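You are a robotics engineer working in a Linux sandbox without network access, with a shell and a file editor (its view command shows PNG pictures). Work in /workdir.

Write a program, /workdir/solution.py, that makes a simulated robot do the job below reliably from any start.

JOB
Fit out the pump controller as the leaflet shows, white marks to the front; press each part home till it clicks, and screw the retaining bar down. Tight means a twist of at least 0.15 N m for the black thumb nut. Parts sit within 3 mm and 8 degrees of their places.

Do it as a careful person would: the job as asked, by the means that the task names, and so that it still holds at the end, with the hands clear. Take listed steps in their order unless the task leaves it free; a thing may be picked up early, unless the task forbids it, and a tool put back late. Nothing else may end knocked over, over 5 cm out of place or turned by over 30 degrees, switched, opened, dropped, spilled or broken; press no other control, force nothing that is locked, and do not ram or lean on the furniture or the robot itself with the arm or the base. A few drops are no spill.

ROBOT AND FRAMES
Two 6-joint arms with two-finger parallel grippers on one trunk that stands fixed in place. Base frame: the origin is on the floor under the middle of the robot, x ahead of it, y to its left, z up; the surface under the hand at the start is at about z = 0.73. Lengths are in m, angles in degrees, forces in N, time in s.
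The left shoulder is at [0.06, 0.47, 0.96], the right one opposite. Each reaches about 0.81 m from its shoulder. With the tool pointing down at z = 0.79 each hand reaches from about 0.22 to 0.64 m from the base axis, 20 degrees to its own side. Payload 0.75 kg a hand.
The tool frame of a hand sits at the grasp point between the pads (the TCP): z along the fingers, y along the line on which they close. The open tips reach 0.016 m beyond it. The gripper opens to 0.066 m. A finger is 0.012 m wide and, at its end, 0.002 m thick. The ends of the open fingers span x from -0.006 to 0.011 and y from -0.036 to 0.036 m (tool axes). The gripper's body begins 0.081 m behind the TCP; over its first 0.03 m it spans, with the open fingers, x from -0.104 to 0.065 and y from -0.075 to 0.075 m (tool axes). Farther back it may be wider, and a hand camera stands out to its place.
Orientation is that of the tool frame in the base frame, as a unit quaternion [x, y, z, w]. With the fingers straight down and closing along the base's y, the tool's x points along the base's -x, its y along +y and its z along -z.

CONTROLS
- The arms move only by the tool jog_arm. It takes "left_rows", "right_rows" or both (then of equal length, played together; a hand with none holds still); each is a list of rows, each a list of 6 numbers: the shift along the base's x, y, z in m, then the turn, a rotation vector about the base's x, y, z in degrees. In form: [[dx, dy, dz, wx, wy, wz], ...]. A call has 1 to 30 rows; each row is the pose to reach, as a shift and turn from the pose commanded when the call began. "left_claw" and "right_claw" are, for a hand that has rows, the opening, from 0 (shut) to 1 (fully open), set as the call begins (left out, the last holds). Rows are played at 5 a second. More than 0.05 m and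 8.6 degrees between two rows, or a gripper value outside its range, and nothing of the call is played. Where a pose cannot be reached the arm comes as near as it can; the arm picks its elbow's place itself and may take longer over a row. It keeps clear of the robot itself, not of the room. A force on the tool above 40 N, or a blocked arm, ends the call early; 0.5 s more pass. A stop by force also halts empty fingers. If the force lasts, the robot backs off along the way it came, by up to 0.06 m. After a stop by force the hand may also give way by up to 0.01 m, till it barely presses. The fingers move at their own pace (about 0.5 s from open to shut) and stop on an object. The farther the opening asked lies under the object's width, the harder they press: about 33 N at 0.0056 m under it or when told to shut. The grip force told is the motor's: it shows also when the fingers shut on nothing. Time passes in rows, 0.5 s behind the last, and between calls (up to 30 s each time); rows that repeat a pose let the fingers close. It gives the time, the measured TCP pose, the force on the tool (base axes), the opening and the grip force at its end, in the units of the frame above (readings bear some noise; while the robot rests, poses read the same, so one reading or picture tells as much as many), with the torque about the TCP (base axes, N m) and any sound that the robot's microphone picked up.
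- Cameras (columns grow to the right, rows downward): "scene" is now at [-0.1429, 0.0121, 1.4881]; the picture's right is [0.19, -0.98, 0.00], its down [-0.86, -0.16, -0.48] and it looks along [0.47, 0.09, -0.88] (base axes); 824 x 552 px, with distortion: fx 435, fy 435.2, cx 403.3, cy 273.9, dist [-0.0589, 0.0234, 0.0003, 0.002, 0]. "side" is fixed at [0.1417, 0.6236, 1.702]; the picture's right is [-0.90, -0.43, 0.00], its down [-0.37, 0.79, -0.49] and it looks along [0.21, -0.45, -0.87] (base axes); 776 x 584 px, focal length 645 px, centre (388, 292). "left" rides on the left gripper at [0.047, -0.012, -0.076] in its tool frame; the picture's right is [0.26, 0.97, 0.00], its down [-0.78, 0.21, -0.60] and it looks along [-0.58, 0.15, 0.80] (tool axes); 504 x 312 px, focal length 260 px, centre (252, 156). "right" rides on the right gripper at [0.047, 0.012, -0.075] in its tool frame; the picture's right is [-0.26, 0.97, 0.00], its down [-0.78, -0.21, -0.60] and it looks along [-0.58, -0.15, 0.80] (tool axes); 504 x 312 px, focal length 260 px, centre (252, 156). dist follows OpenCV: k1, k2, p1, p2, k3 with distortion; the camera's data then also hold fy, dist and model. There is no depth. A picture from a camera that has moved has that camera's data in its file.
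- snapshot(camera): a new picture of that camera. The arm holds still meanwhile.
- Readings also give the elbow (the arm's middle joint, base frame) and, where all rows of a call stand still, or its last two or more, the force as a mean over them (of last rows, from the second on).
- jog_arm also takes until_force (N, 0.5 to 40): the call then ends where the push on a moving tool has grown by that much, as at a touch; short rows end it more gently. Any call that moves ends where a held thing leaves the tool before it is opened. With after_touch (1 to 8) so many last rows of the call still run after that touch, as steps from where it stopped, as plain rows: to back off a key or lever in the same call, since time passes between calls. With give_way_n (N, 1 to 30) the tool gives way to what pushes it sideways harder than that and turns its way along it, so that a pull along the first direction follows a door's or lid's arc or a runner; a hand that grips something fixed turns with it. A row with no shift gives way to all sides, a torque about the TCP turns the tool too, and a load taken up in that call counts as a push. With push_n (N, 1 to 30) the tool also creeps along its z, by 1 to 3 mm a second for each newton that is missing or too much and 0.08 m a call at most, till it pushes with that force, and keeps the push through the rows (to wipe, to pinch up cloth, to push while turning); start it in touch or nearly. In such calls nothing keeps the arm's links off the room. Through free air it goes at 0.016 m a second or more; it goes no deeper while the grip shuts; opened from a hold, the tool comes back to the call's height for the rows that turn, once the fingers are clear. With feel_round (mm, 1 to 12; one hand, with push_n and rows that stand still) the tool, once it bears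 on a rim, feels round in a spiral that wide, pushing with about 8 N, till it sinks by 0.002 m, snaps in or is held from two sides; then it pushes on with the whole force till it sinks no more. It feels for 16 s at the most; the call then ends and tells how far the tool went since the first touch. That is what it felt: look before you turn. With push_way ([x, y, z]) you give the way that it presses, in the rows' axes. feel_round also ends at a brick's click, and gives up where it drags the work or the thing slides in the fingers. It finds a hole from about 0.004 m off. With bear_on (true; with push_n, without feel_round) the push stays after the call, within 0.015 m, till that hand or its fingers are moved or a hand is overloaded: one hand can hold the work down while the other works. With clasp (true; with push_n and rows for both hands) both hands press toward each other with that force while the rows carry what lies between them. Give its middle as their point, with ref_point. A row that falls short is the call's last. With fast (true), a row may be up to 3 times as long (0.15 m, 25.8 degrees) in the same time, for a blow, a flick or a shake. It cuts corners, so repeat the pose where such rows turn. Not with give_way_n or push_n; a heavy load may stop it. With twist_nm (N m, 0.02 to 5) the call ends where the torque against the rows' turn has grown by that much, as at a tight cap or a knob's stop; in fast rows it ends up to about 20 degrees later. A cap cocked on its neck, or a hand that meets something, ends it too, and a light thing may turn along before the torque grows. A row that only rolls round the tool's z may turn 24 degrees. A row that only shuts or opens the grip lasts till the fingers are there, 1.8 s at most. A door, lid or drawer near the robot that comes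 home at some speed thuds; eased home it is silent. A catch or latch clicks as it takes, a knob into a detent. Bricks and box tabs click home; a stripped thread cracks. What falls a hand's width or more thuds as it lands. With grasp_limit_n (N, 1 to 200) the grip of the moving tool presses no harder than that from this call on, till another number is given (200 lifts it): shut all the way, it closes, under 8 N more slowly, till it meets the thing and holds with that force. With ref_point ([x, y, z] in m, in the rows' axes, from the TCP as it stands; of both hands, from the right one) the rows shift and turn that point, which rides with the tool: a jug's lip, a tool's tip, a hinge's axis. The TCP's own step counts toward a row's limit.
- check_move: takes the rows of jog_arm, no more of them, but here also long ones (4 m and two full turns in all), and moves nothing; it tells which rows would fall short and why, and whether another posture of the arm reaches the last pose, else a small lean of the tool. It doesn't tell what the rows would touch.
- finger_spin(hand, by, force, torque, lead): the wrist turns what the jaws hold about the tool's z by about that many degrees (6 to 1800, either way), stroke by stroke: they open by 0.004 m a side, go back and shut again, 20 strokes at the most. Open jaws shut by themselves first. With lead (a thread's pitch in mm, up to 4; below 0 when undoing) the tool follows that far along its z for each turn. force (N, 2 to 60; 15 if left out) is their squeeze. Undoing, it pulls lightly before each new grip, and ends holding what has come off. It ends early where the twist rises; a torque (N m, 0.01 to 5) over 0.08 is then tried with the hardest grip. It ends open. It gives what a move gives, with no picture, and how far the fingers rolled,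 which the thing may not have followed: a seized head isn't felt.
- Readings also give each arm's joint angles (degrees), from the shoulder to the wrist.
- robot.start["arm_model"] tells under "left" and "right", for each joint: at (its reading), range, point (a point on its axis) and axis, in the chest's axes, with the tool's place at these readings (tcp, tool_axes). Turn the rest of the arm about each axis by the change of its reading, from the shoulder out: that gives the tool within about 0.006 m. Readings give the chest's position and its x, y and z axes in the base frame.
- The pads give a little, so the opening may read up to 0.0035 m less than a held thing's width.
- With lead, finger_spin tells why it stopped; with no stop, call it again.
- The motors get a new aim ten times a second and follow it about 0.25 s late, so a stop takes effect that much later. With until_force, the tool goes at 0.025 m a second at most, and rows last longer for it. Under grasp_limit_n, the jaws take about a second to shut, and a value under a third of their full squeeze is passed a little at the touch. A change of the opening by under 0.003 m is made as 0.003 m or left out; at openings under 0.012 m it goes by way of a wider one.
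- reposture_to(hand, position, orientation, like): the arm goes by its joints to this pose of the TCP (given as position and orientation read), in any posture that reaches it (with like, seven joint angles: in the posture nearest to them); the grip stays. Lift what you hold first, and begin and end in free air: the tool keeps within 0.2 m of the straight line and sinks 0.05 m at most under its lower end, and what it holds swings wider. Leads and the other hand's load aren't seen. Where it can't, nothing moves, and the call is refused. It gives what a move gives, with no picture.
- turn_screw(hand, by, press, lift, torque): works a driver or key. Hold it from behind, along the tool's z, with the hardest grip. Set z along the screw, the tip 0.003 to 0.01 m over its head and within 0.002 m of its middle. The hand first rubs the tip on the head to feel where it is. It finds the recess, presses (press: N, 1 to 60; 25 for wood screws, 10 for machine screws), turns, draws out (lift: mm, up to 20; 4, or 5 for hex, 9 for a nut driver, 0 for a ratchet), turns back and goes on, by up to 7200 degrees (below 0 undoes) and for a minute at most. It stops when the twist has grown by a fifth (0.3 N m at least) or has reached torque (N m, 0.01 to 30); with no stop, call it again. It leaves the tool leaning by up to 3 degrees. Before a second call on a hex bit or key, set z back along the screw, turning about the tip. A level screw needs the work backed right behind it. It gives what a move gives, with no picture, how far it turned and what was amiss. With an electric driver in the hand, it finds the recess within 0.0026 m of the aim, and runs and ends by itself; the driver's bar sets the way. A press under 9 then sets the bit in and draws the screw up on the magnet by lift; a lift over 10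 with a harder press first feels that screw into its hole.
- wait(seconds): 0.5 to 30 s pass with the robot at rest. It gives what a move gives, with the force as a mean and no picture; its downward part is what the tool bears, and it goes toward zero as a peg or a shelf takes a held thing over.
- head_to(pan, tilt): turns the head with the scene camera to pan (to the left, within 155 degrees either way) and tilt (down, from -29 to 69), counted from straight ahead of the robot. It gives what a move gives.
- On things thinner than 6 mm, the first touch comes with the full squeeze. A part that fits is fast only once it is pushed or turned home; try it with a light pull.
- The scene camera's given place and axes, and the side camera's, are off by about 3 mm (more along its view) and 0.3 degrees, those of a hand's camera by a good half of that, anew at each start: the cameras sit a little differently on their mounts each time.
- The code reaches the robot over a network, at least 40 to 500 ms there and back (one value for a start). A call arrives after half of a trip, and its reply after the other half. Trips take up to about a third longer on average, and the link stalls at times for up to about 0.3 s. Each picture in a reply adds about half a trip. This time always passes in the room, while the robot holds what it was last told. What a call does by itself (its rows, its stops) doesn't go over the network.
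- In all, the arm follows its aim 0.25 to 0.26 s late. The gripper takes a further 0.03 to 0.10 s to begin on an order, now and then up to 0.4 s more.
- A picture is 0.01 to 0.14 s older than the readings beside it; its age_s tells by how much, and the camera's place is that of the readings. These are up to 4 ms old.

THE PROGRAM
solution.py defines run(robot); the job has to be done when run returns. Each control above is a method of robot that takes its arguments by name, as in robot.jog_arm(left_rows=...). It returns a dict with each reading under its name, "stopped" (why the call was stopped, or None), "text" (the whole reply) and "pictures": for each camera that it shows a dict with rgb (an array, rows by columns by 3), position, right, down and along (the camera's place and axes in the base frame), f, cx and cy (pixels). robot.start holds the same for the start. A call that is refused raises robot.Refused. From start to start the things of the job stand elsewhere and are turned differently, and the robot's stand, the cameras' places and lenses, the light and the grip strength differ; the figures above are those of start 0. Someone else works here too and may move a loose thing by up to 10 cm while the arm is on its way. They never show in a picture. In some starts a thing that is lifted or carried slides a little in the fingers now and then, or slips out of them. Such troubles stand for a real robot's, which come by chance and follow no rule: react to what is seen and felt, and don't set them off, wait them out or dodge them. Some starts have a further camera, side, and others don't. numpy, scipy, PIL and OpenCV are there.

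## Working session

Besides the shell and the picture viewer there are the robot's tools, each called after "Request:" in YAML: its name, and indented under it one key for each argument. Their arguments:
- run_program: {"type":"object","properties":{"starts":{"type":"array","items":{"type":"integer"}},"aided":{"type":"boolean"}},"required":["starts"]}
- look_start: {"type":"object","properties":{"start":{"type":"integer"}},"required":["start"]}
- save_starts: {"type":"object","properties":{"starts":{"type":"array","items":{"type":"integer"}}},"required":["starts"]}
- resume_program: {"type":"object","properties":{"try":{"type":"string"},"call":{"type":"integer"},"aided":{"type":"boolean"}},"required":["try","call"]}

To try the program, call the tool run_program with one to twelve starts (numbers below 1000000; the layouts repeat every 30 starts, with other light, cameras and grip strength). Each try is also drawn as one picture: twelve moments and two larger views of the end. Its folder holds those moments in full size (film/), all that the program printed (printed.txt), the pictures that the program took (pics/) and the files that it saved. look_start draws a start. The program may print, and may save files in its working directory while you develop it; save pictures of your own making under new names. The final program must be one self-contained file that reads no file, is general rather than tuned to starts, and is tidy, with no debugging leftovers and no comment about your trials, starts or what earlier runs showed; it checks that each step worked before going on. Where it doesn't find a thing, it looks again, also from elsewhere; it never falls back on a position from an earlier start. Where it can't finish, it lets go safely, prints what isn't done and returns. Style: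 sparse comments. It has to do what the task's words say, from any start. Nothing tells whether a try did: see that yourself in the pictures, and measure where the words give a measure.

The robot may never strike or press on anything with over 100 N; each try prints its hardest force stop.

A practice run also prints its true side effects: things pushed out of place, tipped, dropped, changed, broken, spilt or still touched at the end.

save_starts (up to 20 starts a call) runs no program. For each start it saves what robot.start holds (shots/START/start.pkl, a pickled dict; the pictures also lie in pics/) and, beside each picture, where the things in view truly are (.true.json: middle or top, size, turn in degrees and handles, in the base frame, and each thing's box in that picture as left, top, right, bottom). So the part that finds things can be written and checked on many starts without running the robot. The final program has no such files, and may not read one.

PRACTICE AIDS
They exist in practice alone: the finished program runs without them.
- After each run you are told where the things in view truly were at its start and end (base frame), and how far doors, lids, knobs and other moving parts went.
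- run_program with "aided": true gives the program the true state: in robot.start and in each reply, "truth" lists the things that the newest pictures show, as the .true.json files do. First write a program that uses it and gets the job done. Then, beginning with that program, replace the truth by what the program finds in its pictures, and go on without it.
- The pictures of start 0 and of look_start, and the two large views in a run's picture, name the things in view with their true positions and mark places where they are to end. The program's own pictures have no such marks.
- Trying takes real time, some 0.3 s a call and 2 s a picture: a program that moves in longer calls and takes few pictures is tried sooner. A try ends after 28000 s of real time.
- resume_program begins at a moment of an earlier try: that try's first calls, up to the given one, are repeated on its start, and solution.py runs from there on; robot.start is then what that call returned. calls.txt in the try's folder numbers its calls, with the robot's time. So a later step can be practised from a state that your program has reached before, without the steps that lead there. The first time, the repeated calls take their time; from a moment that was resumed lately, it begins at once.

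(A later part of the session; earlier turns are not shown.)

```bash
cd /workdir; ls; cat src/nuts.py
```

```text
ba.py
ba2.py
blob.py
build.py
calls.py
crop.py
crops.py
devlib.py
ed.py
explore_lib.py
lg.py
mont.py
old
ortho.py
pics
pv.py
refine.py
runs
shots
solution.py
src
start0
stats.py
t.py
t1.py
t10.py
t11.py
t12.py
t13.py
t14.py
t15.py
t16.py
t17.py
t18.py
t19.py
t2.py
t20.py
t21.py
t22.py
t23.py
t3.py
t4.py
t5.py
t6.py
t7.py
t8.py
t9.py
table.txt
tabulate.py
tplan.py
treg.py
tstroke.py
v
views.py
x


PITCH, NUT_GAP = .0008, .023 + NUT.spare


class Finisher(Fitter):
    """Lays the bar on its posts and screws the thumb nuts down, in strokes of the whole hand round the stud."""

    def onto_studs(self, arm, offset):
        """Lowers the bar or a nut, feeling for the studs' tips if need be; tells whether they are in the holes."""
        kind = arm.thing.kind
        self.line_up(arm, kind.entry + .003, offset, .7)
        arm.glide(self.over(arm, kind.entry - .003, offset), step=1.5)
        self.doubt_frame(1)
        if self.height(arm) > kind.entry - .0015:
            arm.feel(3, 6)
            self.doubt_frame(2)
        for height in sorted({kind.entry - .008, kind.drop}, reverse=True):
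            arm.glide(self.over(arm, height), step=1.5)
            self.study(arm)
            if self.height(arm) > min(kind.entry - .003, height + .9 * kind.drop):
                return False
        return True

    def lies_home(self, arm, bar):
        """Tells whether the bar lies on its posts, if need be after a nudge."""
        rise = self.standing(arm, bar)
        if rise is not None and rise > .005:
            self.poke(arm, bar, (8,))
            rise = self.standing(arm, bar)
        return rise is not None and rise < .007

    def round_stud(self, nut, hold, angles, heights):
        return shifted(nut.seat @ pose(R=rot(Z, angles)), np.multiply.outer(heights, Z)) @ hold

    def stroke(self, arm, nut, hold, lowest):
        """The longest clockwise run of angles through which the arm can turn a hold."""
        angles = np.arange(360, -360, -6.)
        low, high = (self.round_stud(nut, hold, angles, height) for height in (lowest, NUT.entry + .006))
        free = np.minimum(arm.slack(low), arm.slack(high)) > 2
        free[1:] &= np.abs(np.diff(arm.sense.joints(low), axis=0)).max(1) < 20 * DEG
        if free.any():
            free[free] = arm.clearance(low[free], self.room(nut), NUT_GAP) > .0015
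        ends = np.flatnonzero(np.diff(np.r_[0, free, 0])).reshape(-1, 2)
        return max((angles[a:b] for a, b in ends), key=len, default=angles[:0])

    def turn(self, arm, nut, hold, angles, heights, **options):
        return arm.follow(arm.sense.joints(self.round_stud(nut, hold, angles, heights)), **options)

    def best_stroke(self, nut):
        """The arm, the hold and the angles that turn a nut best."""
        options = [(arm, hold, self.stroke(arm, nut, hold, 0), cost) for hold, _, cost in zip(*NUT.holds) for arm in self.arms.values()
                   if hold[1, 1] > .999 and hold[2, 2] < -.45]
        arm, hold, angles, _ = max(options, key=lambda o: 20 * np.log(min(len(o[2]), 45) + .1) - 15 * np.arccos(-o[1][2, 2]) - 3 * o[3] + 2 * (o[0] is self.busy))
        if len(angles) < 4:
            raise Trouble('no hand can turn it')
        return arm, hold, angles

    def take_nut(self, arm, nut, T):
        if max(gap_between(arm.tool, T)) > 15:
            arm.travel(shifted(T, self.way_out(arm, T, nut, NUT_GAP) * .025), self.room(), NUT_GAP)
            seat = nut.seat
            self.look(arm)
            T = nut.seat @ inv(seat) @ T
        arm.glide(T)
        arm.settle(T, 1, 2)
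        arm.claw(0, grasp_limit_n=200)

    def screw_down(self, arm, nut):
        """Turns a nut that stands on its stud until it is tight; tells whether it is."""
        arm, hold, angles = self.best_stroke(nut)
        turned = stops = early_stops = 0
        while turned < 6000 and early_stops < 8:
            height = self.standing(arm, nut)
            if height is None or height > NUT.entry - .002:
                break
            nut.caught |= height < .0033
            self.take_nut(arm, nut, self.round_stud(nut, hold, angles[0], height))
            # Strokes get shorter near the seat; once the twist has risen, a slow one must reach a greater twist.
            run = angles[:6 if stops else int(np.clip(30 * height / PITCH, 16, 56))]
            heights = np.maximum(height + PITCH * (run - run[0]) / 360, 0) - (.5 if nut.caught or turned < 900 else 2) * MM
            stopped = self.turn(arm, nut, hold, run, heights, turn=4 if stops else 8, twist_nm=.22 if stops else .15)
            now = np.argmin(gap_between(self.round_stud(nut, hold, run, 0), arm.tool)[1])
            stops = stops + 1 if 'torque' in (stopped or '') else 0
            turned, early_stops = turned + max(run[0] - run[now], 30), early_stops + (stops and now < 8)
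            arm.claw(NUT_GAP)
            self.doubt_frame(2 if stopped else 1)
            if (stops > 1 and height < .0018) or (early_stops > 3 and height < .003):
                self.release(arm, nut, NUT_GAP, BACK_OFF)
                return True
            self.turn(arm, nut, hold, run[now::-1], heights[now] + MM, turn=8)
        self.release(arm, nut, NUT_GAP, BACK_OFF)
        if nut.caught:
            raise Trouble('the %s did not get tight' % nut.name)
        return False
```

```bash
cd /workdir; cat src/arm.py; cat x/dev.py; cat x/full.py; cat x/nut2.py
```

```text
def finger_model(gap):
    blade = [(x, y, 15.15) for x in (-1.07, 8.74) for y in (-.19, 1.54)] + [(25, 4.1, -42), (20.7, 25, -42), (-25.9, 6.54, -55), (-25.9, 20, -55)]
    root = [(x, y, z) for x, z in disc(24.6, -46.8, 5, 8) for y in (6.1, 25.3)] + [(x, y, -78) for x in (17.5, -10) for y in (4.5, 22.5)]
    return Model([Solid([(x, side * (gap / MM / 2 + y), z) for x, y, z in corners], BLACK, weight)
                  for side in (-1, 1) for corners, weight in ((blade, 1), (root, 0))])


class FingerOutline(Outline):
    """The fingers are darker than whatever lies behind them."""

    def __init__(self, pic, things):
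        super().__init__(pic, things)
        self.step[:] = np.where(np.isfinite(trace(things, pic.rays(self.px + self.across))[0]), -80, 80)[:, None]
        self.weights = self.weights * ~self.crease


OPEN = .066
FINGER = Model(finger_model(0).solids[2:]).skin(7)
FINGER = np.vstack([FINGER[FINGER[:, 2] < .008], np.c_[tuple(grid([-2, 2, 6, 10], [0, 2.5], [9, 13, 16]))] * MM])
PALM_BOXES = [box(-22, 22, -75, 75, -105, -81, BLACK), box(-104, -22, -23, 23, -132, -94, BLACK), box(22, 65, -22, 22, -100, -72, BLACK)]
PALM = Model(PALM_BOXES).skin(16)
EDGES = [np.vstack([model.corners, model.points]) for model in (Model(finger_model(0).solids[2:3], 9), Model(PALM_BOXES, 30))]


def hand_points(gap, finger=FINGER, palm=PALM):
    finger = finger + Y * gap / 2
    return np.vstack([finger, finger * [1, -1, 1], palm])


class Room:
    """Things to keep clear of, as (model, pose) pairs."""

    def __init__(self, things):
        self.things = things

    def clearance(self, points, within=.02):
        """The least distance of each set of points from the things."""
        least = np.full(points.shape[:-2], within)
        low, high = points.reshape(-1, 3).min(0) - within, points.reshape(-1, 3).max(0) + within
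        for model, T in self.things:
            corners = apply(T, model.corners)
            if np.all(corners.min(0) < high) and np.all(corners.max(0) > low):
                least = np.minimum(least, model.distance(apply(inv(T), points), within).min(-1))
        return least

    def reliefs(self):
        """Heights in cells of 1 mm, with every thing widened by 1, 5 and 40 mm."""
        top = np.full((1200, 1600), -.01, 'f4')
        for c in sorted((apply(T, s.corners * MM) for model, T in self.things for s in model.solids), key=lambda c: c[:, 2].max()):
            cv2.fillConvexPoly(top, cv2.convexHull(np.rint(c[:, 1::-1] / MM + [800, 600]).astype('i4')), float(c[:, 2].max()))
        return [cv2.dilate(top, np.ones((2 * k + 1,) * 2)) for k in (1, 4, 40)]

    def headroom(self, points, *reliefs):
        """How far each set of points stays above some of the reliefs."""
        i, j = (np.clip(points[..., k] * 1000 + (middle + .5), 0, 2 * middle - 1).astype('i4') for k, middle in enumerate((600, 800)))
        return [(points[..., 2] - self.reliefs[k].take(i * 1600 + j)).min(-1) for k in reliefs]


class Sense:
    """Learns where an arm truly is, on the board, from pictures taken with its camera."""
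    OFFSET = (np.array([2, 2, 2, 3.5, 3, 3.5]) * DEG) ** 2
    LOCAL = (np.array([.1, .15, .15, .25, .25, .25]) * DEG) ** 2
    PLAY = (np.array([.03, .04, .04, .08, .08, .08]) * DEG) ** 2
    STAND, MOUNT = doubt(4, [.1, .1, .3]), doubt(.4, .2)

    def __init__(self, hand, base, mount):
        self.hand, self.told_base, self.told_mount = hand, base, mount
        self.base, self.mount = base, mount
        self.seen, self.pulls, self.stand_error, self.mount_error = [], np.zeros((0, 6)), np.zeros(6), np.zeros(6)

    def likeness(self, q):
        """The covariance of each joint's error at q with that at the postures seen."""
        known = np.reshape([s[0] for s in self.seen], (-1, 6))
        apart = norm((q[..., None, :] - known) / (np.array([25, 20, 25, 40, 30, 70]) * DEG))[..., None]
        return self.OFFSET + self.LOCAL * (1 + 1.7 * apart) * np.exp(-1.7 * apart)

    def error(self, q):
        return (self.likeness(q) * self.pulls).sum(-2) if len(self.pulls) else np.zeros(q.shape)

    def tool(self, q):
        return self.base @ chain(self.hand, q + self.error(q))[2]

    def joints(self, T):
        true = solve(self.hand, inv(self.base) @ T, 12)
        return true - self.error(true - self.pulls.sum(0) * self.OFFSET)

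    def rates(self, q):
        points, axes, T = chain(self.hand, q + self.error(q))
        return adjoint(self.base) @ np.vstack([np.cross(points, axes).T, axes.T]), adjoint(self.base @ T @ self.mount)

    def kinship(self, S, A, likeness):
        return (np.einsum('aj,nj,nbj->anb', S, likeness, self.S) + np.einsum('aj,nbj->anb', A @ self.MOUNT, self.A) + self.STAND[:, None]).reshape(6, -1)

    def spread(self, q):
        """The covariance of the camera's pose, as a twist in the board's axes."""
        S, A = self.rates(q)
        spread = S * (self.OFFSET + self.LOCAL + self.PLAY) @ S.T + A @ self.MOUNT @ A.T + self.STAND
        if self.seen:
            k = self.kinship(S, A, self.likeness(q))
            spread = spread - k @ np.linalg.solve(self.gram, k.T)
        return (spread + spread.T) / 2

    def learn(self, q, camera, noise):
        self.pulls = np.vstack([self.pulls, np.zeros(6)])
        self.seen.append((q, camera, noise))
        if len(self.seen) > 70:
            oldest = int(np.argmin([min(norm(a[0] - b[0]) for b in self.seen[i + 1:]) for i, a in enumerate(self.seen[:-1])]))
            self.pulls[-1] = self.pulls[oldest]
            self.pulls = np.delete(self.pulls, oldest, 0)
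            del self.seen[oldest]
        for _ in range(3 if len(self.seen) < 5 else 1):
            self.S, self.A = map(np.array, zip(*(self.rates(s[0]) for s in self.seen)))
            self.gram, misses = np.vstack([self.kinship(S, A, self.likeness(s[0])) for S, A, s in zip(self.S, self.A, self.seen)]), []
            for i, ((at, place, noise), S, A) in enumerate(zip(self.seen, self.S, self.A)):
                self.gram[6 * i:6 * i + 6, 6 * i:6 * i + 6] += noise + S * self.PLAY @ S.T
                misses.append(unscrew(place @ inv(self.tool(at) @ self.mount)) + S @ self.error(at) + A @ self.mount_error + self.stand_error)
            pulls = np.linalg.solve(self.gram, np.ravel(misses)).reshape(-1, 6)
            self.pulls = np.einsum('naj,na->nj', self.S, pulls)
            self.stand_error, self.mount_error = self.STAND @ pulls.sum(0), self.MOUNT @ np.einsum('naj,na->j', self.A, pulls)
            self.base, self.mount = screw(self.stand_error) @ self.told_base, self.told_mount @ screw(self.mount_error)


class Arm:
    """Moves one arm to true poses on the board, making up for the sag and the friction of its joints."""
    SAG, FRICTION, DRAG = np.array([[0, 2.29, 1.73, 7.9, 4.8, 0], [.07, .04, .39, .1, .15, .13], [0, 1.55, 0, 2.8, 0, 0]]) * DEG
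    STIFFNESS = np.array([1.8, 4.8, 5, .7, 2, .15]) / DEG
    LAG_DOUBT = np.array([[.03, .12, .15, .08, .1, .05], [.04, .12, .1, .05, .06, .05]]).T[..., None] ** 2 * np.eye(2)

    def __init__(self, robot, hand):
        self.robot, self.hand = robot, hand
        self.clicks = 0
        self.read(robot.start)
        self.lag, self.lag_spread = np.zeros((6, 2)), self.LAG_DOUBT.copy()
        self.aim = self.aim_for(self.q, 0)
        self.thing, self.hold, self.grasp, self.width = None, None, None, 0
        pic = Picture(robot.start['pictures'][hand])
        self.told_mount = inv(chain(hand, self.q)[2]) @ pic.told
        fit = Fit(pic, [(finger_model(self.gap), inv(self.told_mount))], doubt(1.5, .1), spans=(12, 8, 5, 3, 2), edges_of=FingerOutline)
        self.sense = Sense(hand, pose(), inv(fit.pose))

    def read(self, reply):
        self.reply, told = reply, {key[len(self.hand) + 1:]: value for key, value in reply.items() if key.startswith(self.hand)}
        self.gap, self.grip, self.force, self.torque = told['finger_gap'], told['grip_force'], np.array(told['force']), np.array(told['ft_torque'])
        self.clicks += any(line.startswith('heard') and ('snap' in line or 'click' in line) for line in reply.get('text', '').splitlines())
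        q = np.delete(told['joint angles'], 2) * DEG * SIGN[self.hand]
        T, read = chain(self.hand, q)[2], pose(told['position'], Rotation.from_quat(told['orientation']).as_matrix())
        weights = 1 / np.r_[[.1 * MM] * 3, [.07 * DEG] * 3, [.04 * DEG] * 6]
        miss = np.r_[(read - T)[:3, 3], turn_between(T, read), np.zeros(6)]
        self.q = q + np.linalg.lstsq(np.vstack([jacobian(self.hand, q), np.eye(6)]) * weights[:, None], miss * weights, rcond=None)[0]

    @property
    def tool(self):
        return self.sense.tool(self.q)

    @property
    def twist(self):
        """The torque about the vertical that the last joint works against."""
        axis = chain(self.hand, self.q)[2][:3, 2]
        return self.torque @ axis / axis[2]

    @property
    def load(self):
        return apply(self.grasp, self.thing.kind.skin) if self.thing else ()

    def slack(self, T):
        """How far (degrees) the joints stay inside their ranges at these poses."""
        true = solve(self.hand, inv(self.sense.base) @ T)
        q = true - self.sense.pulls.sum(0) * self.sense.OFFSET
        return np.minimum(np.minimum(q - LOWEST, HIGHEST - q).min(-1), true[..., 2] - LOWEST[2]) / DEG

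    def clearance(self, T, room, gap=None, load=(), within=.02):
        """The least distance of hand, forearm and load from the room at these tool poses."""
        points = np.vstack([hand_points(self.gap if gap is None else gap), np.reshape(load, (-1, 3))])
        joints = apply(self.sense.base, chain(self.hand, solve(self.hand, inv(self.sense.base) @ T))[0])
        forearm = joints[..., 3:4, :] + np.linspace(0, 1, 7)[:, None] * (joints[..., 2:3, :] - joints[..., 3:4, :])
        links = np.concatenate([apply(T, np.outer([-.13, -.165], Z)), forearm], -2)
        return np.minimum(room.clearance(apply(T, points), within), room.clearance(links, within + .042) - .042)

    def play(self, aims, claw=None, **options):
        """Sends joint aims as rows; tells why the arm stopped, if it did."""
        if claw is not None:
            options[self.hand + '_claw'] = float(np.clip(claw / OPEN, 0, 1))
        way = np.array([self.aim] + list(aims))
        shift, angle = gap_between(chain(self.hand, way[:-1])[2], chain(self.hand, way[1:])[2])
        aims = np.vstack([np.linspace(a, b, int(parts) + 2)[1:] for a, b, parts in zip(way, way[1:], np.maximum(shift / 46, angle / 8.1))])
        for first in range(0, len(aims), 30):
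            some = aims[first:first + 30]
            A, T = chain(self.hand, self.aim)[2], chain(self.hand, some)[2]
            rows = np.c_[(T - A)[:, :3, 3], turn_between(A, T) / DEG].round(6).tolist()
            self.read(self.robot.jog_arm(**{self.hand + '_rows': rows}, **options))
            self.aim = self.q.copy() if self.reply['stopped'] else some[-1]
            self.mind_load()
            if self.reply['stopped']:
                return self.reply['stopped']
            if 'out of reach' in self.reply['text']:
                with contextlib.suppress(self.robot.Refused):
                    self.reposture(self.aim_for(self.q, 0))
                return 'out of reach'

    def spaced(self, way, step, turn):
        """Postures along a way of postures, no farther apart than step (mm) and turn (degrees)."""
        share = np.linspace(0, len(way) - 1, 30 * len(way))
        fine = np.stack([np.interp(share, np.arange(len(way)), joint) for joint in np.transpose(way)], -1)
        T = chain(self.hand, fine)[2]
        shift, angle = gap_between(T[:-1], T[1:])
        length = np.r_[0, np.cumsum(np.maximum(np.maximum(shift / step, angle / turn), np.abs(np.diff(fine, axis=0)).max(1) / DEG / turn / 1.3))]
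        return np.stack([np.interp(np.linspace(0, length[-1], int(length[-1]) + 2), length, joint) for joint in fine.T], -1)

    def aim_for(self, q, sides):
        """The aim that brings each joint to q when it comes there upward (1) or downward (-1)."""
        points, axes, T = chain(self.hand, q)
        lever = np.cross(axes, .3 * T[:3, 3] + .7 * points[3] - points)[:, 2]
        return q + self.SAG * lever + self.lag[:, 0] + sides * (self.FRICTION + self.DRAG * np.abs(lever) + self.lag[:, 1])

    def learn_lag(self, sides, gone, noise):
        self.lag_spread += (self.LAG_DOUBT - self.lag_spread) * min(.03 + gone, .6)
        miss = self.aim - self.aim_for(self.q, sides)
        if np.abs(miss).max() < .8 * DEG:
            h = np.c_[np.ones(6), sides] * np.abs(sides)[:, None]
            gain = np.einsum('jab,jb->ja', self.lag_spread, h)
            gain /= (gain * h).sum(1, keepdims=True) + noise ** 2
            limit = 3 * DEG * np.sqrt(self.LAG_DOUBT.sum(-1))
            self.lag = np.clip(self.lag + gain * miss[:, None], -limit, limit)
            self.lag_spread -= np.einsum('ja,jb,jbc->jac', gain, h, self.lag_spread)

    def follow(self, way, step=35, turn=7, rest=1, **options):
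        """Goes along a way of postures."""
        way = self.spaced([self.q] + list(way), step, turn)
        aims, gone = [], np.zeros(6)
        for change, q in zip(np.diff(way, axis=0), way[1:]):
            gone = np.where(change * gone > 0, gone, 0) + change
            aims.append(self.aim_for(q, np.sign(gone) * (np.abs(gone) > .04 * DEG)))
        stopped = self.play(aims + aims[-1:] * rest, **options)
        if not stopped:
            self.learn_lag(np.sign(gone) * (np.abs(gone) > .3 * DEG), norm(way[-1] - way[0]), .2)
        return stopped

    def reposture(self, aim):
        """Goes to a joint aim in free air, more exactly than by rows."""
        T = chain(self.hand, aim)[2]
        self.read(self.robot.reposture_to(hand=self.hand, position=T[:3, 3].tolist(), orientation=Rotation.from_matrix(T[:3, :3]).as_quat().tolist(),
                                          like=np.insert(aim * SIGN[self.hand] / DEG, 2, 0).tolist()))
        self.aim = aim
        self.mind_load()

    def mind_load(self):
        thing = self.thing
        if thing and (self.gap < self.width - 7 * MM or 'left the tool' in (self.reply['stopped'] or '')):
            self.thing, thing.last_seen = None, apply(self.tool @ self.grasp, thing.kind.centre) * [1, 1, 0]
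            raise Lost()

    def settle(self, T, within=1., tries=4, points=np.zeros((1, 3))):
        """Corrects the pose in free air until some points of the tool are off by less than `within` mm; height counts less."""
        for left in range(tries, -1, -1):
            off = norm((apply(self.tool, points) - apply(T, points)) * [1, 1, .4]).max() / MM
            if not left or (off < within and gap_between(self.tool, T)[1] < .25 + .3 * within):
                return off
            goal = self.sense.joints(T)
            sides = np.sign(goal - self.q) * (np.abs(goal - self.q) > .025 * DEG)
            try:
                self.reposture(self.aim_for(goal, sides))
                self.learn_lag(sides, 0, .06)
            except self.robot.Refused:
                self.follow([goal], step=8, turn=3)

    def glide(self, T, step=8, turn=4, **options):
        """Moves the tool in a straight line."""
        shift, angle = gap_between(self.tool, T)
        return self.follow(self.sense.joints(between(self.tool, T, np.linspace(0, 1, int(shift / 10 + angle / 5) + 2)[1:])), step, turn, **options)

    def bear(self, T, force, point):
        """Makes for a pose and presses straight down there with a point of the tool."""
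        wanted = np.r_[Z, np.cross(self.tool[:3, :3] @ point, Z)] * force
        strain = jacobian(self.hand, self.q).T @ (np.r_[self.force, self.torque] - wanted) / self.STIFFNESS
        aim = self.aim + self.sense.joints(T) - self.q + strain
        return self.play(list(self.spaced([self.aim, aim], 5, 2)[1:]) + [aim] * 2)

    def feel(self, reach, force):
        """Feels round for an opening under the held thing."""
        self.play([self.aim] * 3, push_n=force, push_way=[0, 0, -1], feel_round=reach)
        self.take_aim()

    def take_aim(self):
        """Reckons the aim from the strain on the joints, after the robot has moved it by itself."""
        self.aim = self.aim_for(self.q, 0) - jacobian(self.hand, self.q).T @ np.r_[self.force, self.torque] / self.STIFFNESS

    def route(self, T, room, gap):
        """A way of postures to T that keeps clear of the room."""
        ends = np.array([self.q, self.sense.joints(T)])
        poses = self.sense.tool(ends)
        room_at_ends = self.clearance(poses, room, gap, self.load)

        def passable(way, margin):
            at = self.sense.tool(self.spaced(way, 12, 4))
            gone = np.array([gap_between(at, end)[0] for end in poses]) * MM
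            needed = np.minimum((room_at_ends[:, None] - 1.5 * MM + 10 * margin * gone).min(0), margin)
            return np.all(self.clearance(at, room, gap, self.load) >= needed) and self.slack(at).min() > min(self.slack(poses).min(), 0) - 3

        def raised(q, height):
            T = shifted(self.sense.tool(q), Z * height)
            return self.sense.joints(T) if self.slack(T) > 0 else q - np.array([0, 2.5, -1, 0, 1.5, 0]) * height

        ways = [[ends[0], raised(ends[0], a), raised(ends[1], b), ends[1]] for a, b in sorted(zip(*grid(*[[0, .03, .07, .12, .18]] * 2)), key=sum)]
        for _ in range(100):
            lifted = [self.sense.joints(shifted(T, rng.uniform(0, .1) * Z - rng.uniform(0, .05) * T[:3, 2])) for T in poses]
            via = np.clip(raised(ends.mean(0), .1) + rng.normal(size=6) * np.array([15, 15, 15, 20, 20, 30]) * DEG, LOWEST, HIGHEST)
            ways.append([ends[0], lifted[0], via, lifted[1], ends[1]])
        for margin, way in itertools.product((.015, .006), ways if room_at_ends[1] > 0 else []):
            if passable(way, margin):
                return way[1:]
        raise Trouble('no free way for the %s arm' % self.hand)

    def travel(self, T, room, gap=None):
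        if self.follow(self.route(T, room, gap), claw=gap):
            raise Trouble('the %s arm was stopped on its way' % self.hand)

    def claw(self, gap, **options):
        self.play([self.aim], claw=gap, **options)

    def snap(self):
        """A picture with the camera's pose on the board, as far as it is known; the fingers are masked."""
        pic = Picture(self.robot.snapshot(camera=self.hand)['pictures'][self.hand])
        self.q = solve(self.hand, pic.told @ inv(self.told_mount))
        pic.hidden = pic.cover(finger_model(self.gap), inv(self.sense.mount), 4)
        pic.place, pic.spread = self.tool @ self.sense.mount, self.sense.spread(self.q)
        return pic
import sys, pickle, time, traceback, base64, zlib, copy
np.set_printoptions(suppress=True,linewidth=200,precision=2)
LIMIT=6500
class Enough(BaseException): pass
class Spy:
    def __init__(s, r): s.r=r; s.start=r.start; s.Refused=r.Refused; s.calls=[]; s.lastpic=None; s.n0=0; s.truth=r.start.get('truth')
    @property
    def n(s): return s.n0+len(s.calls)
    def __getattr__(s, n):
        def f(**k):
            if time.time()-D.t0>LIMIT: raise Enough()
            try: a=getattr(s.r,n)(**k)
            except s.r.Refused as e:
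                s.calls.append((n,k,{'refused':str(e)})); log('REFUSED',n,str(e)[:150]); raise
            if n=='snapshot': s.lastpic=dict(a['pictures'][k['camera']],cam=k['camera'])
            if 'truth' in a: s.truth=a['truth']
            s.calls.append((n,k,{x:v for x,v in a.items() if x not in('pictures','truth')}))
            if a.get('stopped'): log('stopped',a['stopped'])
            return a
        return f
D=type('D',(),{})(); D.lines=[]; D.pics=[]; D.points={}; D.extra=[]
def log(*a):
    D.lines.append('%4d %4.0f '%(D.spy.n,time.time()-D.t0)+' '.join(('%.2f'%x if isinstance(x,(float,np.floating)) else str(x)) for x in a))
def tw(A,B): return np.round(unscrew(inv(A)@B)/np.r_[[MM]*3,[DEG]*3],1)
def err(A,B): return np.round(np.r_[(B-A)[:3,3]/MM,turn_between(A,B)/DEG],1)
def state(b):
    return dict(n=D.spy.n,base=b.base,frame=b.frame,frame_doubt=b.frame_doubt,busy=b.busy and b.busy.hand,
      things=[{k:v for k,v in vars(t).items() if k not in('kind','stands','shunned')} for t in b.things],
      arms={h:dict({k:v for k,v in vars(a).items() if k not in('robot','sense','thing','reply')},sense=vars(a.sense),thing=a.thing and b.things.index(a.thing)) for h,a in b.arms.items()})
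def checkpoint(b,tag):
    D.points[D.spy.n]=(tag,pickle.dumps(state(b))); log('## point',tag)
def restore(cls,spy,blob):
    s=pickle.loads(zlib.decompress(base64.b64decode(blob))); b=cls.__new__(cls); b.robot=spy; b.base=s['base']; b.things=kit(); b.arms={}; spy.n0=s['n']
    b.frame=s.get('frame',pose()); b.frame_doubt=s.get('frame_doubt',doubt([2,2,0],[0,0,.6])); 
    for t,v in zip(b.things,s['things']): vars(t).update(v)
    b.rebuild()
    for h,v in s['arms'].items():
        a=Arm.__new__(Arm); a.clicks=0; vars(a).update(v); a.robot=spy; a.sense=Sense.__new__(Sense); vars(a.sense).update(v['sense']); a.thing=None if v['thing'] is None else b.things[v['thing']]; a.reply=spy.start; b.arms[h]=a
    b.busy=b.arms.get(s['busy']); return b
def wrap(cls,name,after):
    f=getattr(cls,name)
    def g(self,*a,**k):
        r=f(self,*a,**k); after(self,r,*a,**k); return r
    setattr(cls,name,g)
def keep(b,pic,arm=None):
    d=dict(D.spy.lastpic); d['rgb']=cv2.imencode('.jpg',np.ascontiguousarray(d['rgb'][...,2::-1]),[1,96,cv2.IMWRITE_JPEG_SAMPLING_FACTOR,cv2.IMWRITE_JPEG_SAMPLING_FACTOR_444])[1]
    D.pics.append(dict(d,n=D.spy.n,place=pic.place,spread=pic.spread,cast=pic.cast,mount=arm and arm.sense.mount,gap=arm and arm.gap,tag='',show=[],poses=[t.pose for t in b.things],base=b.base,frame=b.frame,done=[t.done for t in b.things]))
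def a_look(b,pic,arm):
    keep(b,pic,arm); f=pic.fit
    if not pic.placed or f.surprise>12: log('  look p%d'%(len(D.pics)-1),pic.placed,f.score,f.length,f.surprise)
def a_confirm(b,ok,pic,t,*k):
    f=b.last_fit; D.pics[-1]['show'].append((b.things.index(t),f.on_board)); D.pics[-1]['tag']+=' conf'
    log('  confirm p%d'%(len(D.pics)-1),t.name,'ROUGH' if ok and t.rough else ok,f.score,f.colour,f.merit,np.round(apply(f.on_board,t.kind.centre)/MM,1),'up',f.on_board[2,:3].round(2))
def a_study(b,moved,arm,*k):
    f,l=b.both; D.pics[-1]['show'].append((b.things.index(arm.thing),D.pics[-1]['place']@b.last_fit.pose)); D.pics[-1]['tag']+=' study'
    log('  study p%d'%(len(D.pics)-1),'firm' if b.last_fit is f else 'LOOSE' if b.last_fit is l else 'FLIPPED',f.score,f.surprise,l.score,'moved',moved,tw(f.pose,l.pose) if b.last_fit is l else '','gap %.1f'%(arm.gap/MM),tiperr(arm) if abs(tiperr(arm)[:3]).max()<90 else '')
def a_plan(p,r):
    count,total,path,grips,it=p.report; H=len(p.holds); prev=p.thing.pose; d=[]
    for (seat,T),g in zip(path,grips):
        h=p.holds[g%H]; tl=lambda A:-1 if A is None else np.arccos(-(A@h)[2,2])/DEG
        d.append('%s w%.0f c%.1f %.0f>%.0f(%s)'%('LR'[g//H],p.widths[g%H]/MM,p.costs[g%H],tl(prev),tl(T),'seat' if seat else '%d,%d %s'%(T[0,3]/MM,T[1,3]/MM,'up' if T[2,2]>.9 else 'ly'))); prev=T
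    log('plan',p.thing.name,count,total,*d)
wrap(Bench,'look',a_look); wrap(Bench,'overview',lambda b,pic,*k:keep(b,pic)); wrap(Bench,'confirm',a_confirm); wrap(Handler,'study',a_study); wrap(Planner,'next_step',a_plan)
def said(arm): return [l for l in arm.reply['text'].split('\n') if not l.startswith(('time','left_','right_','chest','head','left j','right j','stops so'))]
def tiperr(arm):
    T=arm.tool@arm.grasp; tip=arm.thing.kind.tips.mean(0); seat=arm.thing.seat
    return np.round(np.r_[(apply(T,tip)-apply(seat,tip))/MM,turn_between(seat,T)/DEG],1)
def a_rise(b,r,pic,t):
    D.pics[-1]['show'].append((b.things.index(t),pic.place@b.last_fit.pose)); D.pics[-1]['tag']+=' rise'
    log('  rise p%d'%(len(D.pics)-1),t.name,r and r/MM,b.last_fit.score,err(t.seat,pic.place@b.last_fit.pose))
wrap(Fitter,'bear',lambda b,r,arm,force:log('  bear',force,tiperr(arm),arm.force,said(arm) or ''))
wrap(Fitter,'line_up',lambda b,r,arm,*k,**kw:log(' lined',tiperr(arm)))
wrap(Fitter,'into_socket',lambda b,r,arm,o:log(' IN',r,tiperr(arm)))
wrap(Fitter,'into_slot',lambda b,r,arm,o:log(' IN',r,tiperr(arm)))
wrap(Finisher,'onto_studs',lambda b,r,arm,o:log(' IN',r,tiperr(arm),b.height(arm)/MM))
wrap(Fitter,'push',lambda b,r,arm:log(' pushed',arm.clicks,tiperr(arm)))
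wrap(Fitter,'fetch',lambda b,r,t:checkpoint(b,'over '+t.name))
wrap(Fitter,'rise',a_rise)
wrap(Bench,'follow_frame',lambda b,r,pic:log('  frame',b.frame_fit.score,b.frame_fit.length,b.frame_fit.surprise,err(pose(),b.frame)[[0,1,5]],np.sqrt(b.frame_doubt[0,0])/MM))
wrap(Arm,'feel',lambda a,r,*k:log('  feel',tiperr(a),a.force,said(a)))
wrap(Fitter,'poke',lambda b,r,arm,*k:log('POKED',arm.clicks))
wrap(Handler,'pick',lambda b,r,arm,*k:log('picked',arm.thing is not None,arm.gap/MM,arm.grip))
wrap(Finisher,'best_stroke',lambda b,r,t:log('stroke',r[0].hand,np.arccos(-r[1][2,2])/DEG,r[2][0],r[2][-1]))
wrap(Finisher,'turn',lambda b,r,arm,nut,hold,*k,**o:'twist_nm' in o and log('  turned',o['twist_nm'],k[0][0],err(nut.seat,arm.tool@inv(hold)),arm.force,'tw',arm.twist,arm.gap/MM,arm.grip,said(arm) or ''))
wrap(Job,'place',lambda b,r,t,a:t.placed and checkpoint(b,'released'))
wrap(Job,'install',lambda b,r,t:checkpoint(b,'done '+t.name))
wrap(Handler,'grip_deeper',lambda b,r,arm:log('DEEPER',tw(pose(),arm.grasp@arm.hold)))
def a_comb(b,r,t):
    m,T=b.combed
    if T is None: return log('COMB none')
    for d in D.pics[-4:]: d['show'].append((b.things.index(t),T)); d['tag']+=' comb'
    log('COMB p%d'%(len(D.pics)-1),t.name,m,np.round(t.last_seen/MM),np.round(apply(T,t.kind.centre)/MM,1),'up',T[2,:3].round(2))
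wrap(Bench,'comb',a_comb)
wrap(Job,'back_off',lambda b,r:log('BACK OFF',sys.exc_info()[1]))
_next=Planner.next_step
def next_step(p):
    try: return _next(p)
    except Trouble: D.extra.append(('plan',state(D.b),D.b.things.index(p.thing))); raise
Planner.next_step=next_step
BLOB=None
def begin(robot,cls):
    D.spy=Spy(robot); D.t0=time.time()
    if BLOB: D.b=restore(cls,D.spy,BLOB); return D.b
    b=D.b=cls(D.spy); b.set_up(); log('set up',b.base[:3,3],[t.name for t in b.things if t.pose is None]); return b
_route=Arm.route
def route(a,T,room,gap):
    try: return _route(a,T,room,gap)
    except Trouble: log('NO ROUTE'); D.extra.append(('route',state(D.b),a.hand,T)); raise
Arm.route=route
def end():
    with contextlib.suppress(Exception): checkpoint(D.b,'end')
    open('log.txt','w').write('\n'.join(D.lines)+'\n')
    pickle.dump(dict(pics=D.pics,points=D.points,calls=D.spy.calls,n0=D.spy.n0,extra=D.extra),open('dev.pkl','wb'))
    print(D.spy.n,'calls',round(time.time()-D.t0),'s')
def run(robot):
    b=None
    try:
        b=begin(robot,Job)
        if not BLOB:
            for t in sorted(b.things,key=lambda t:t.sure):
                if not t.stands:
                    with contextlib.suppress(Trouble): b.find(t)
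            checkpoint(b,'surveyed')
        for t in b.things:
            if not t.done: b.install(t)
    except Trouble as e: log('FAILED',e)
    except Enough: log('FAILED time')
    except Exception: log('CRASH',traceback.format_exc()[-700:].replace('\n','|'))
    try: b.clear_hands()
    except Enough: pass
    except Trouble as e: log('FAILED',e)
    except Exception: log('CRASH',traceback.format_exc()[-700:].replace('\n','|'))
    end(); print('not done',[t.name for t in b.things if not t.done][:1])
def true_nut(b,nut):
    if not D.spy.truth: return None
    c=apply(inv(b.base)@nut.seat,[0,0,.007])
    L=[t for t in D.spy.truth if 'nut' in t['name']]
    return min(L,key=lambda t:norm(np.array(t['centre'])-c))['yaw'] if L else None
def t6(arm): return arm.torque@chain(arm.hand,arm.q)[2][:3,2]
def run(robot):
    b=begin(robot,Job); nut=b.things[12]
    arm,hold,angles=b.best_stroke(nut); b.use(arm)
    print(arm.hand,np.arccos(-hold[2,2])/DEG,angles[0],angles[-1])
    height=b.standing(arm,nut)
    for k in range(44):
        if k: height=b.standing(arm,nut)
        b.take_nut(arm,nut,b.round_stud(nut,hold,angles[0],height)); y0=true_nut(b,nut); g0=arm.gap; s0=(t6(arm),arm.torque[2])
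        run=angles[:8]; heights=np.maximum(height+PITCH*(run-run[0])/360,0)-.5*MM
        lim=[.3,None][k%2]
        stopped=b.turn(arm,nut,hold,run,heights,turn=4,**({'twist_nm':lim} if lim else {}))
        now=np.argmin(gap_between(b.round_stud(nut,hold,run,0),arm.tool)[1])
        e=err(nut.seat@pose(R=rot(Z,run[0])),arm.tool@inv(hold))
        print('h%.1f'%(height/MM),lim,'STOP' if stopped else '-','hand %.0f nut %.0f'%(-e[5],(y0-true_nut(b,nut)+180)%360-180),'gap %.1f>%.1f'%(g0/MM,arm.gap/MM),'t6 %.2f>%.2f tz %.2f>%.2f'%(s0[0],t6(arm),s0[1],arm.torque[2]),arm.force.round().astype(int),((arm.aim-arm.q)/DEG).round(1),[s for s in said(arm) if 'heard' in s] or '')
        arm.claw(NUT_GAP); b.doubt_frame(1)
        b.turn(arm,nut,hold,run[now::-1],heights[now]+MM,turn=8)
    end()
```

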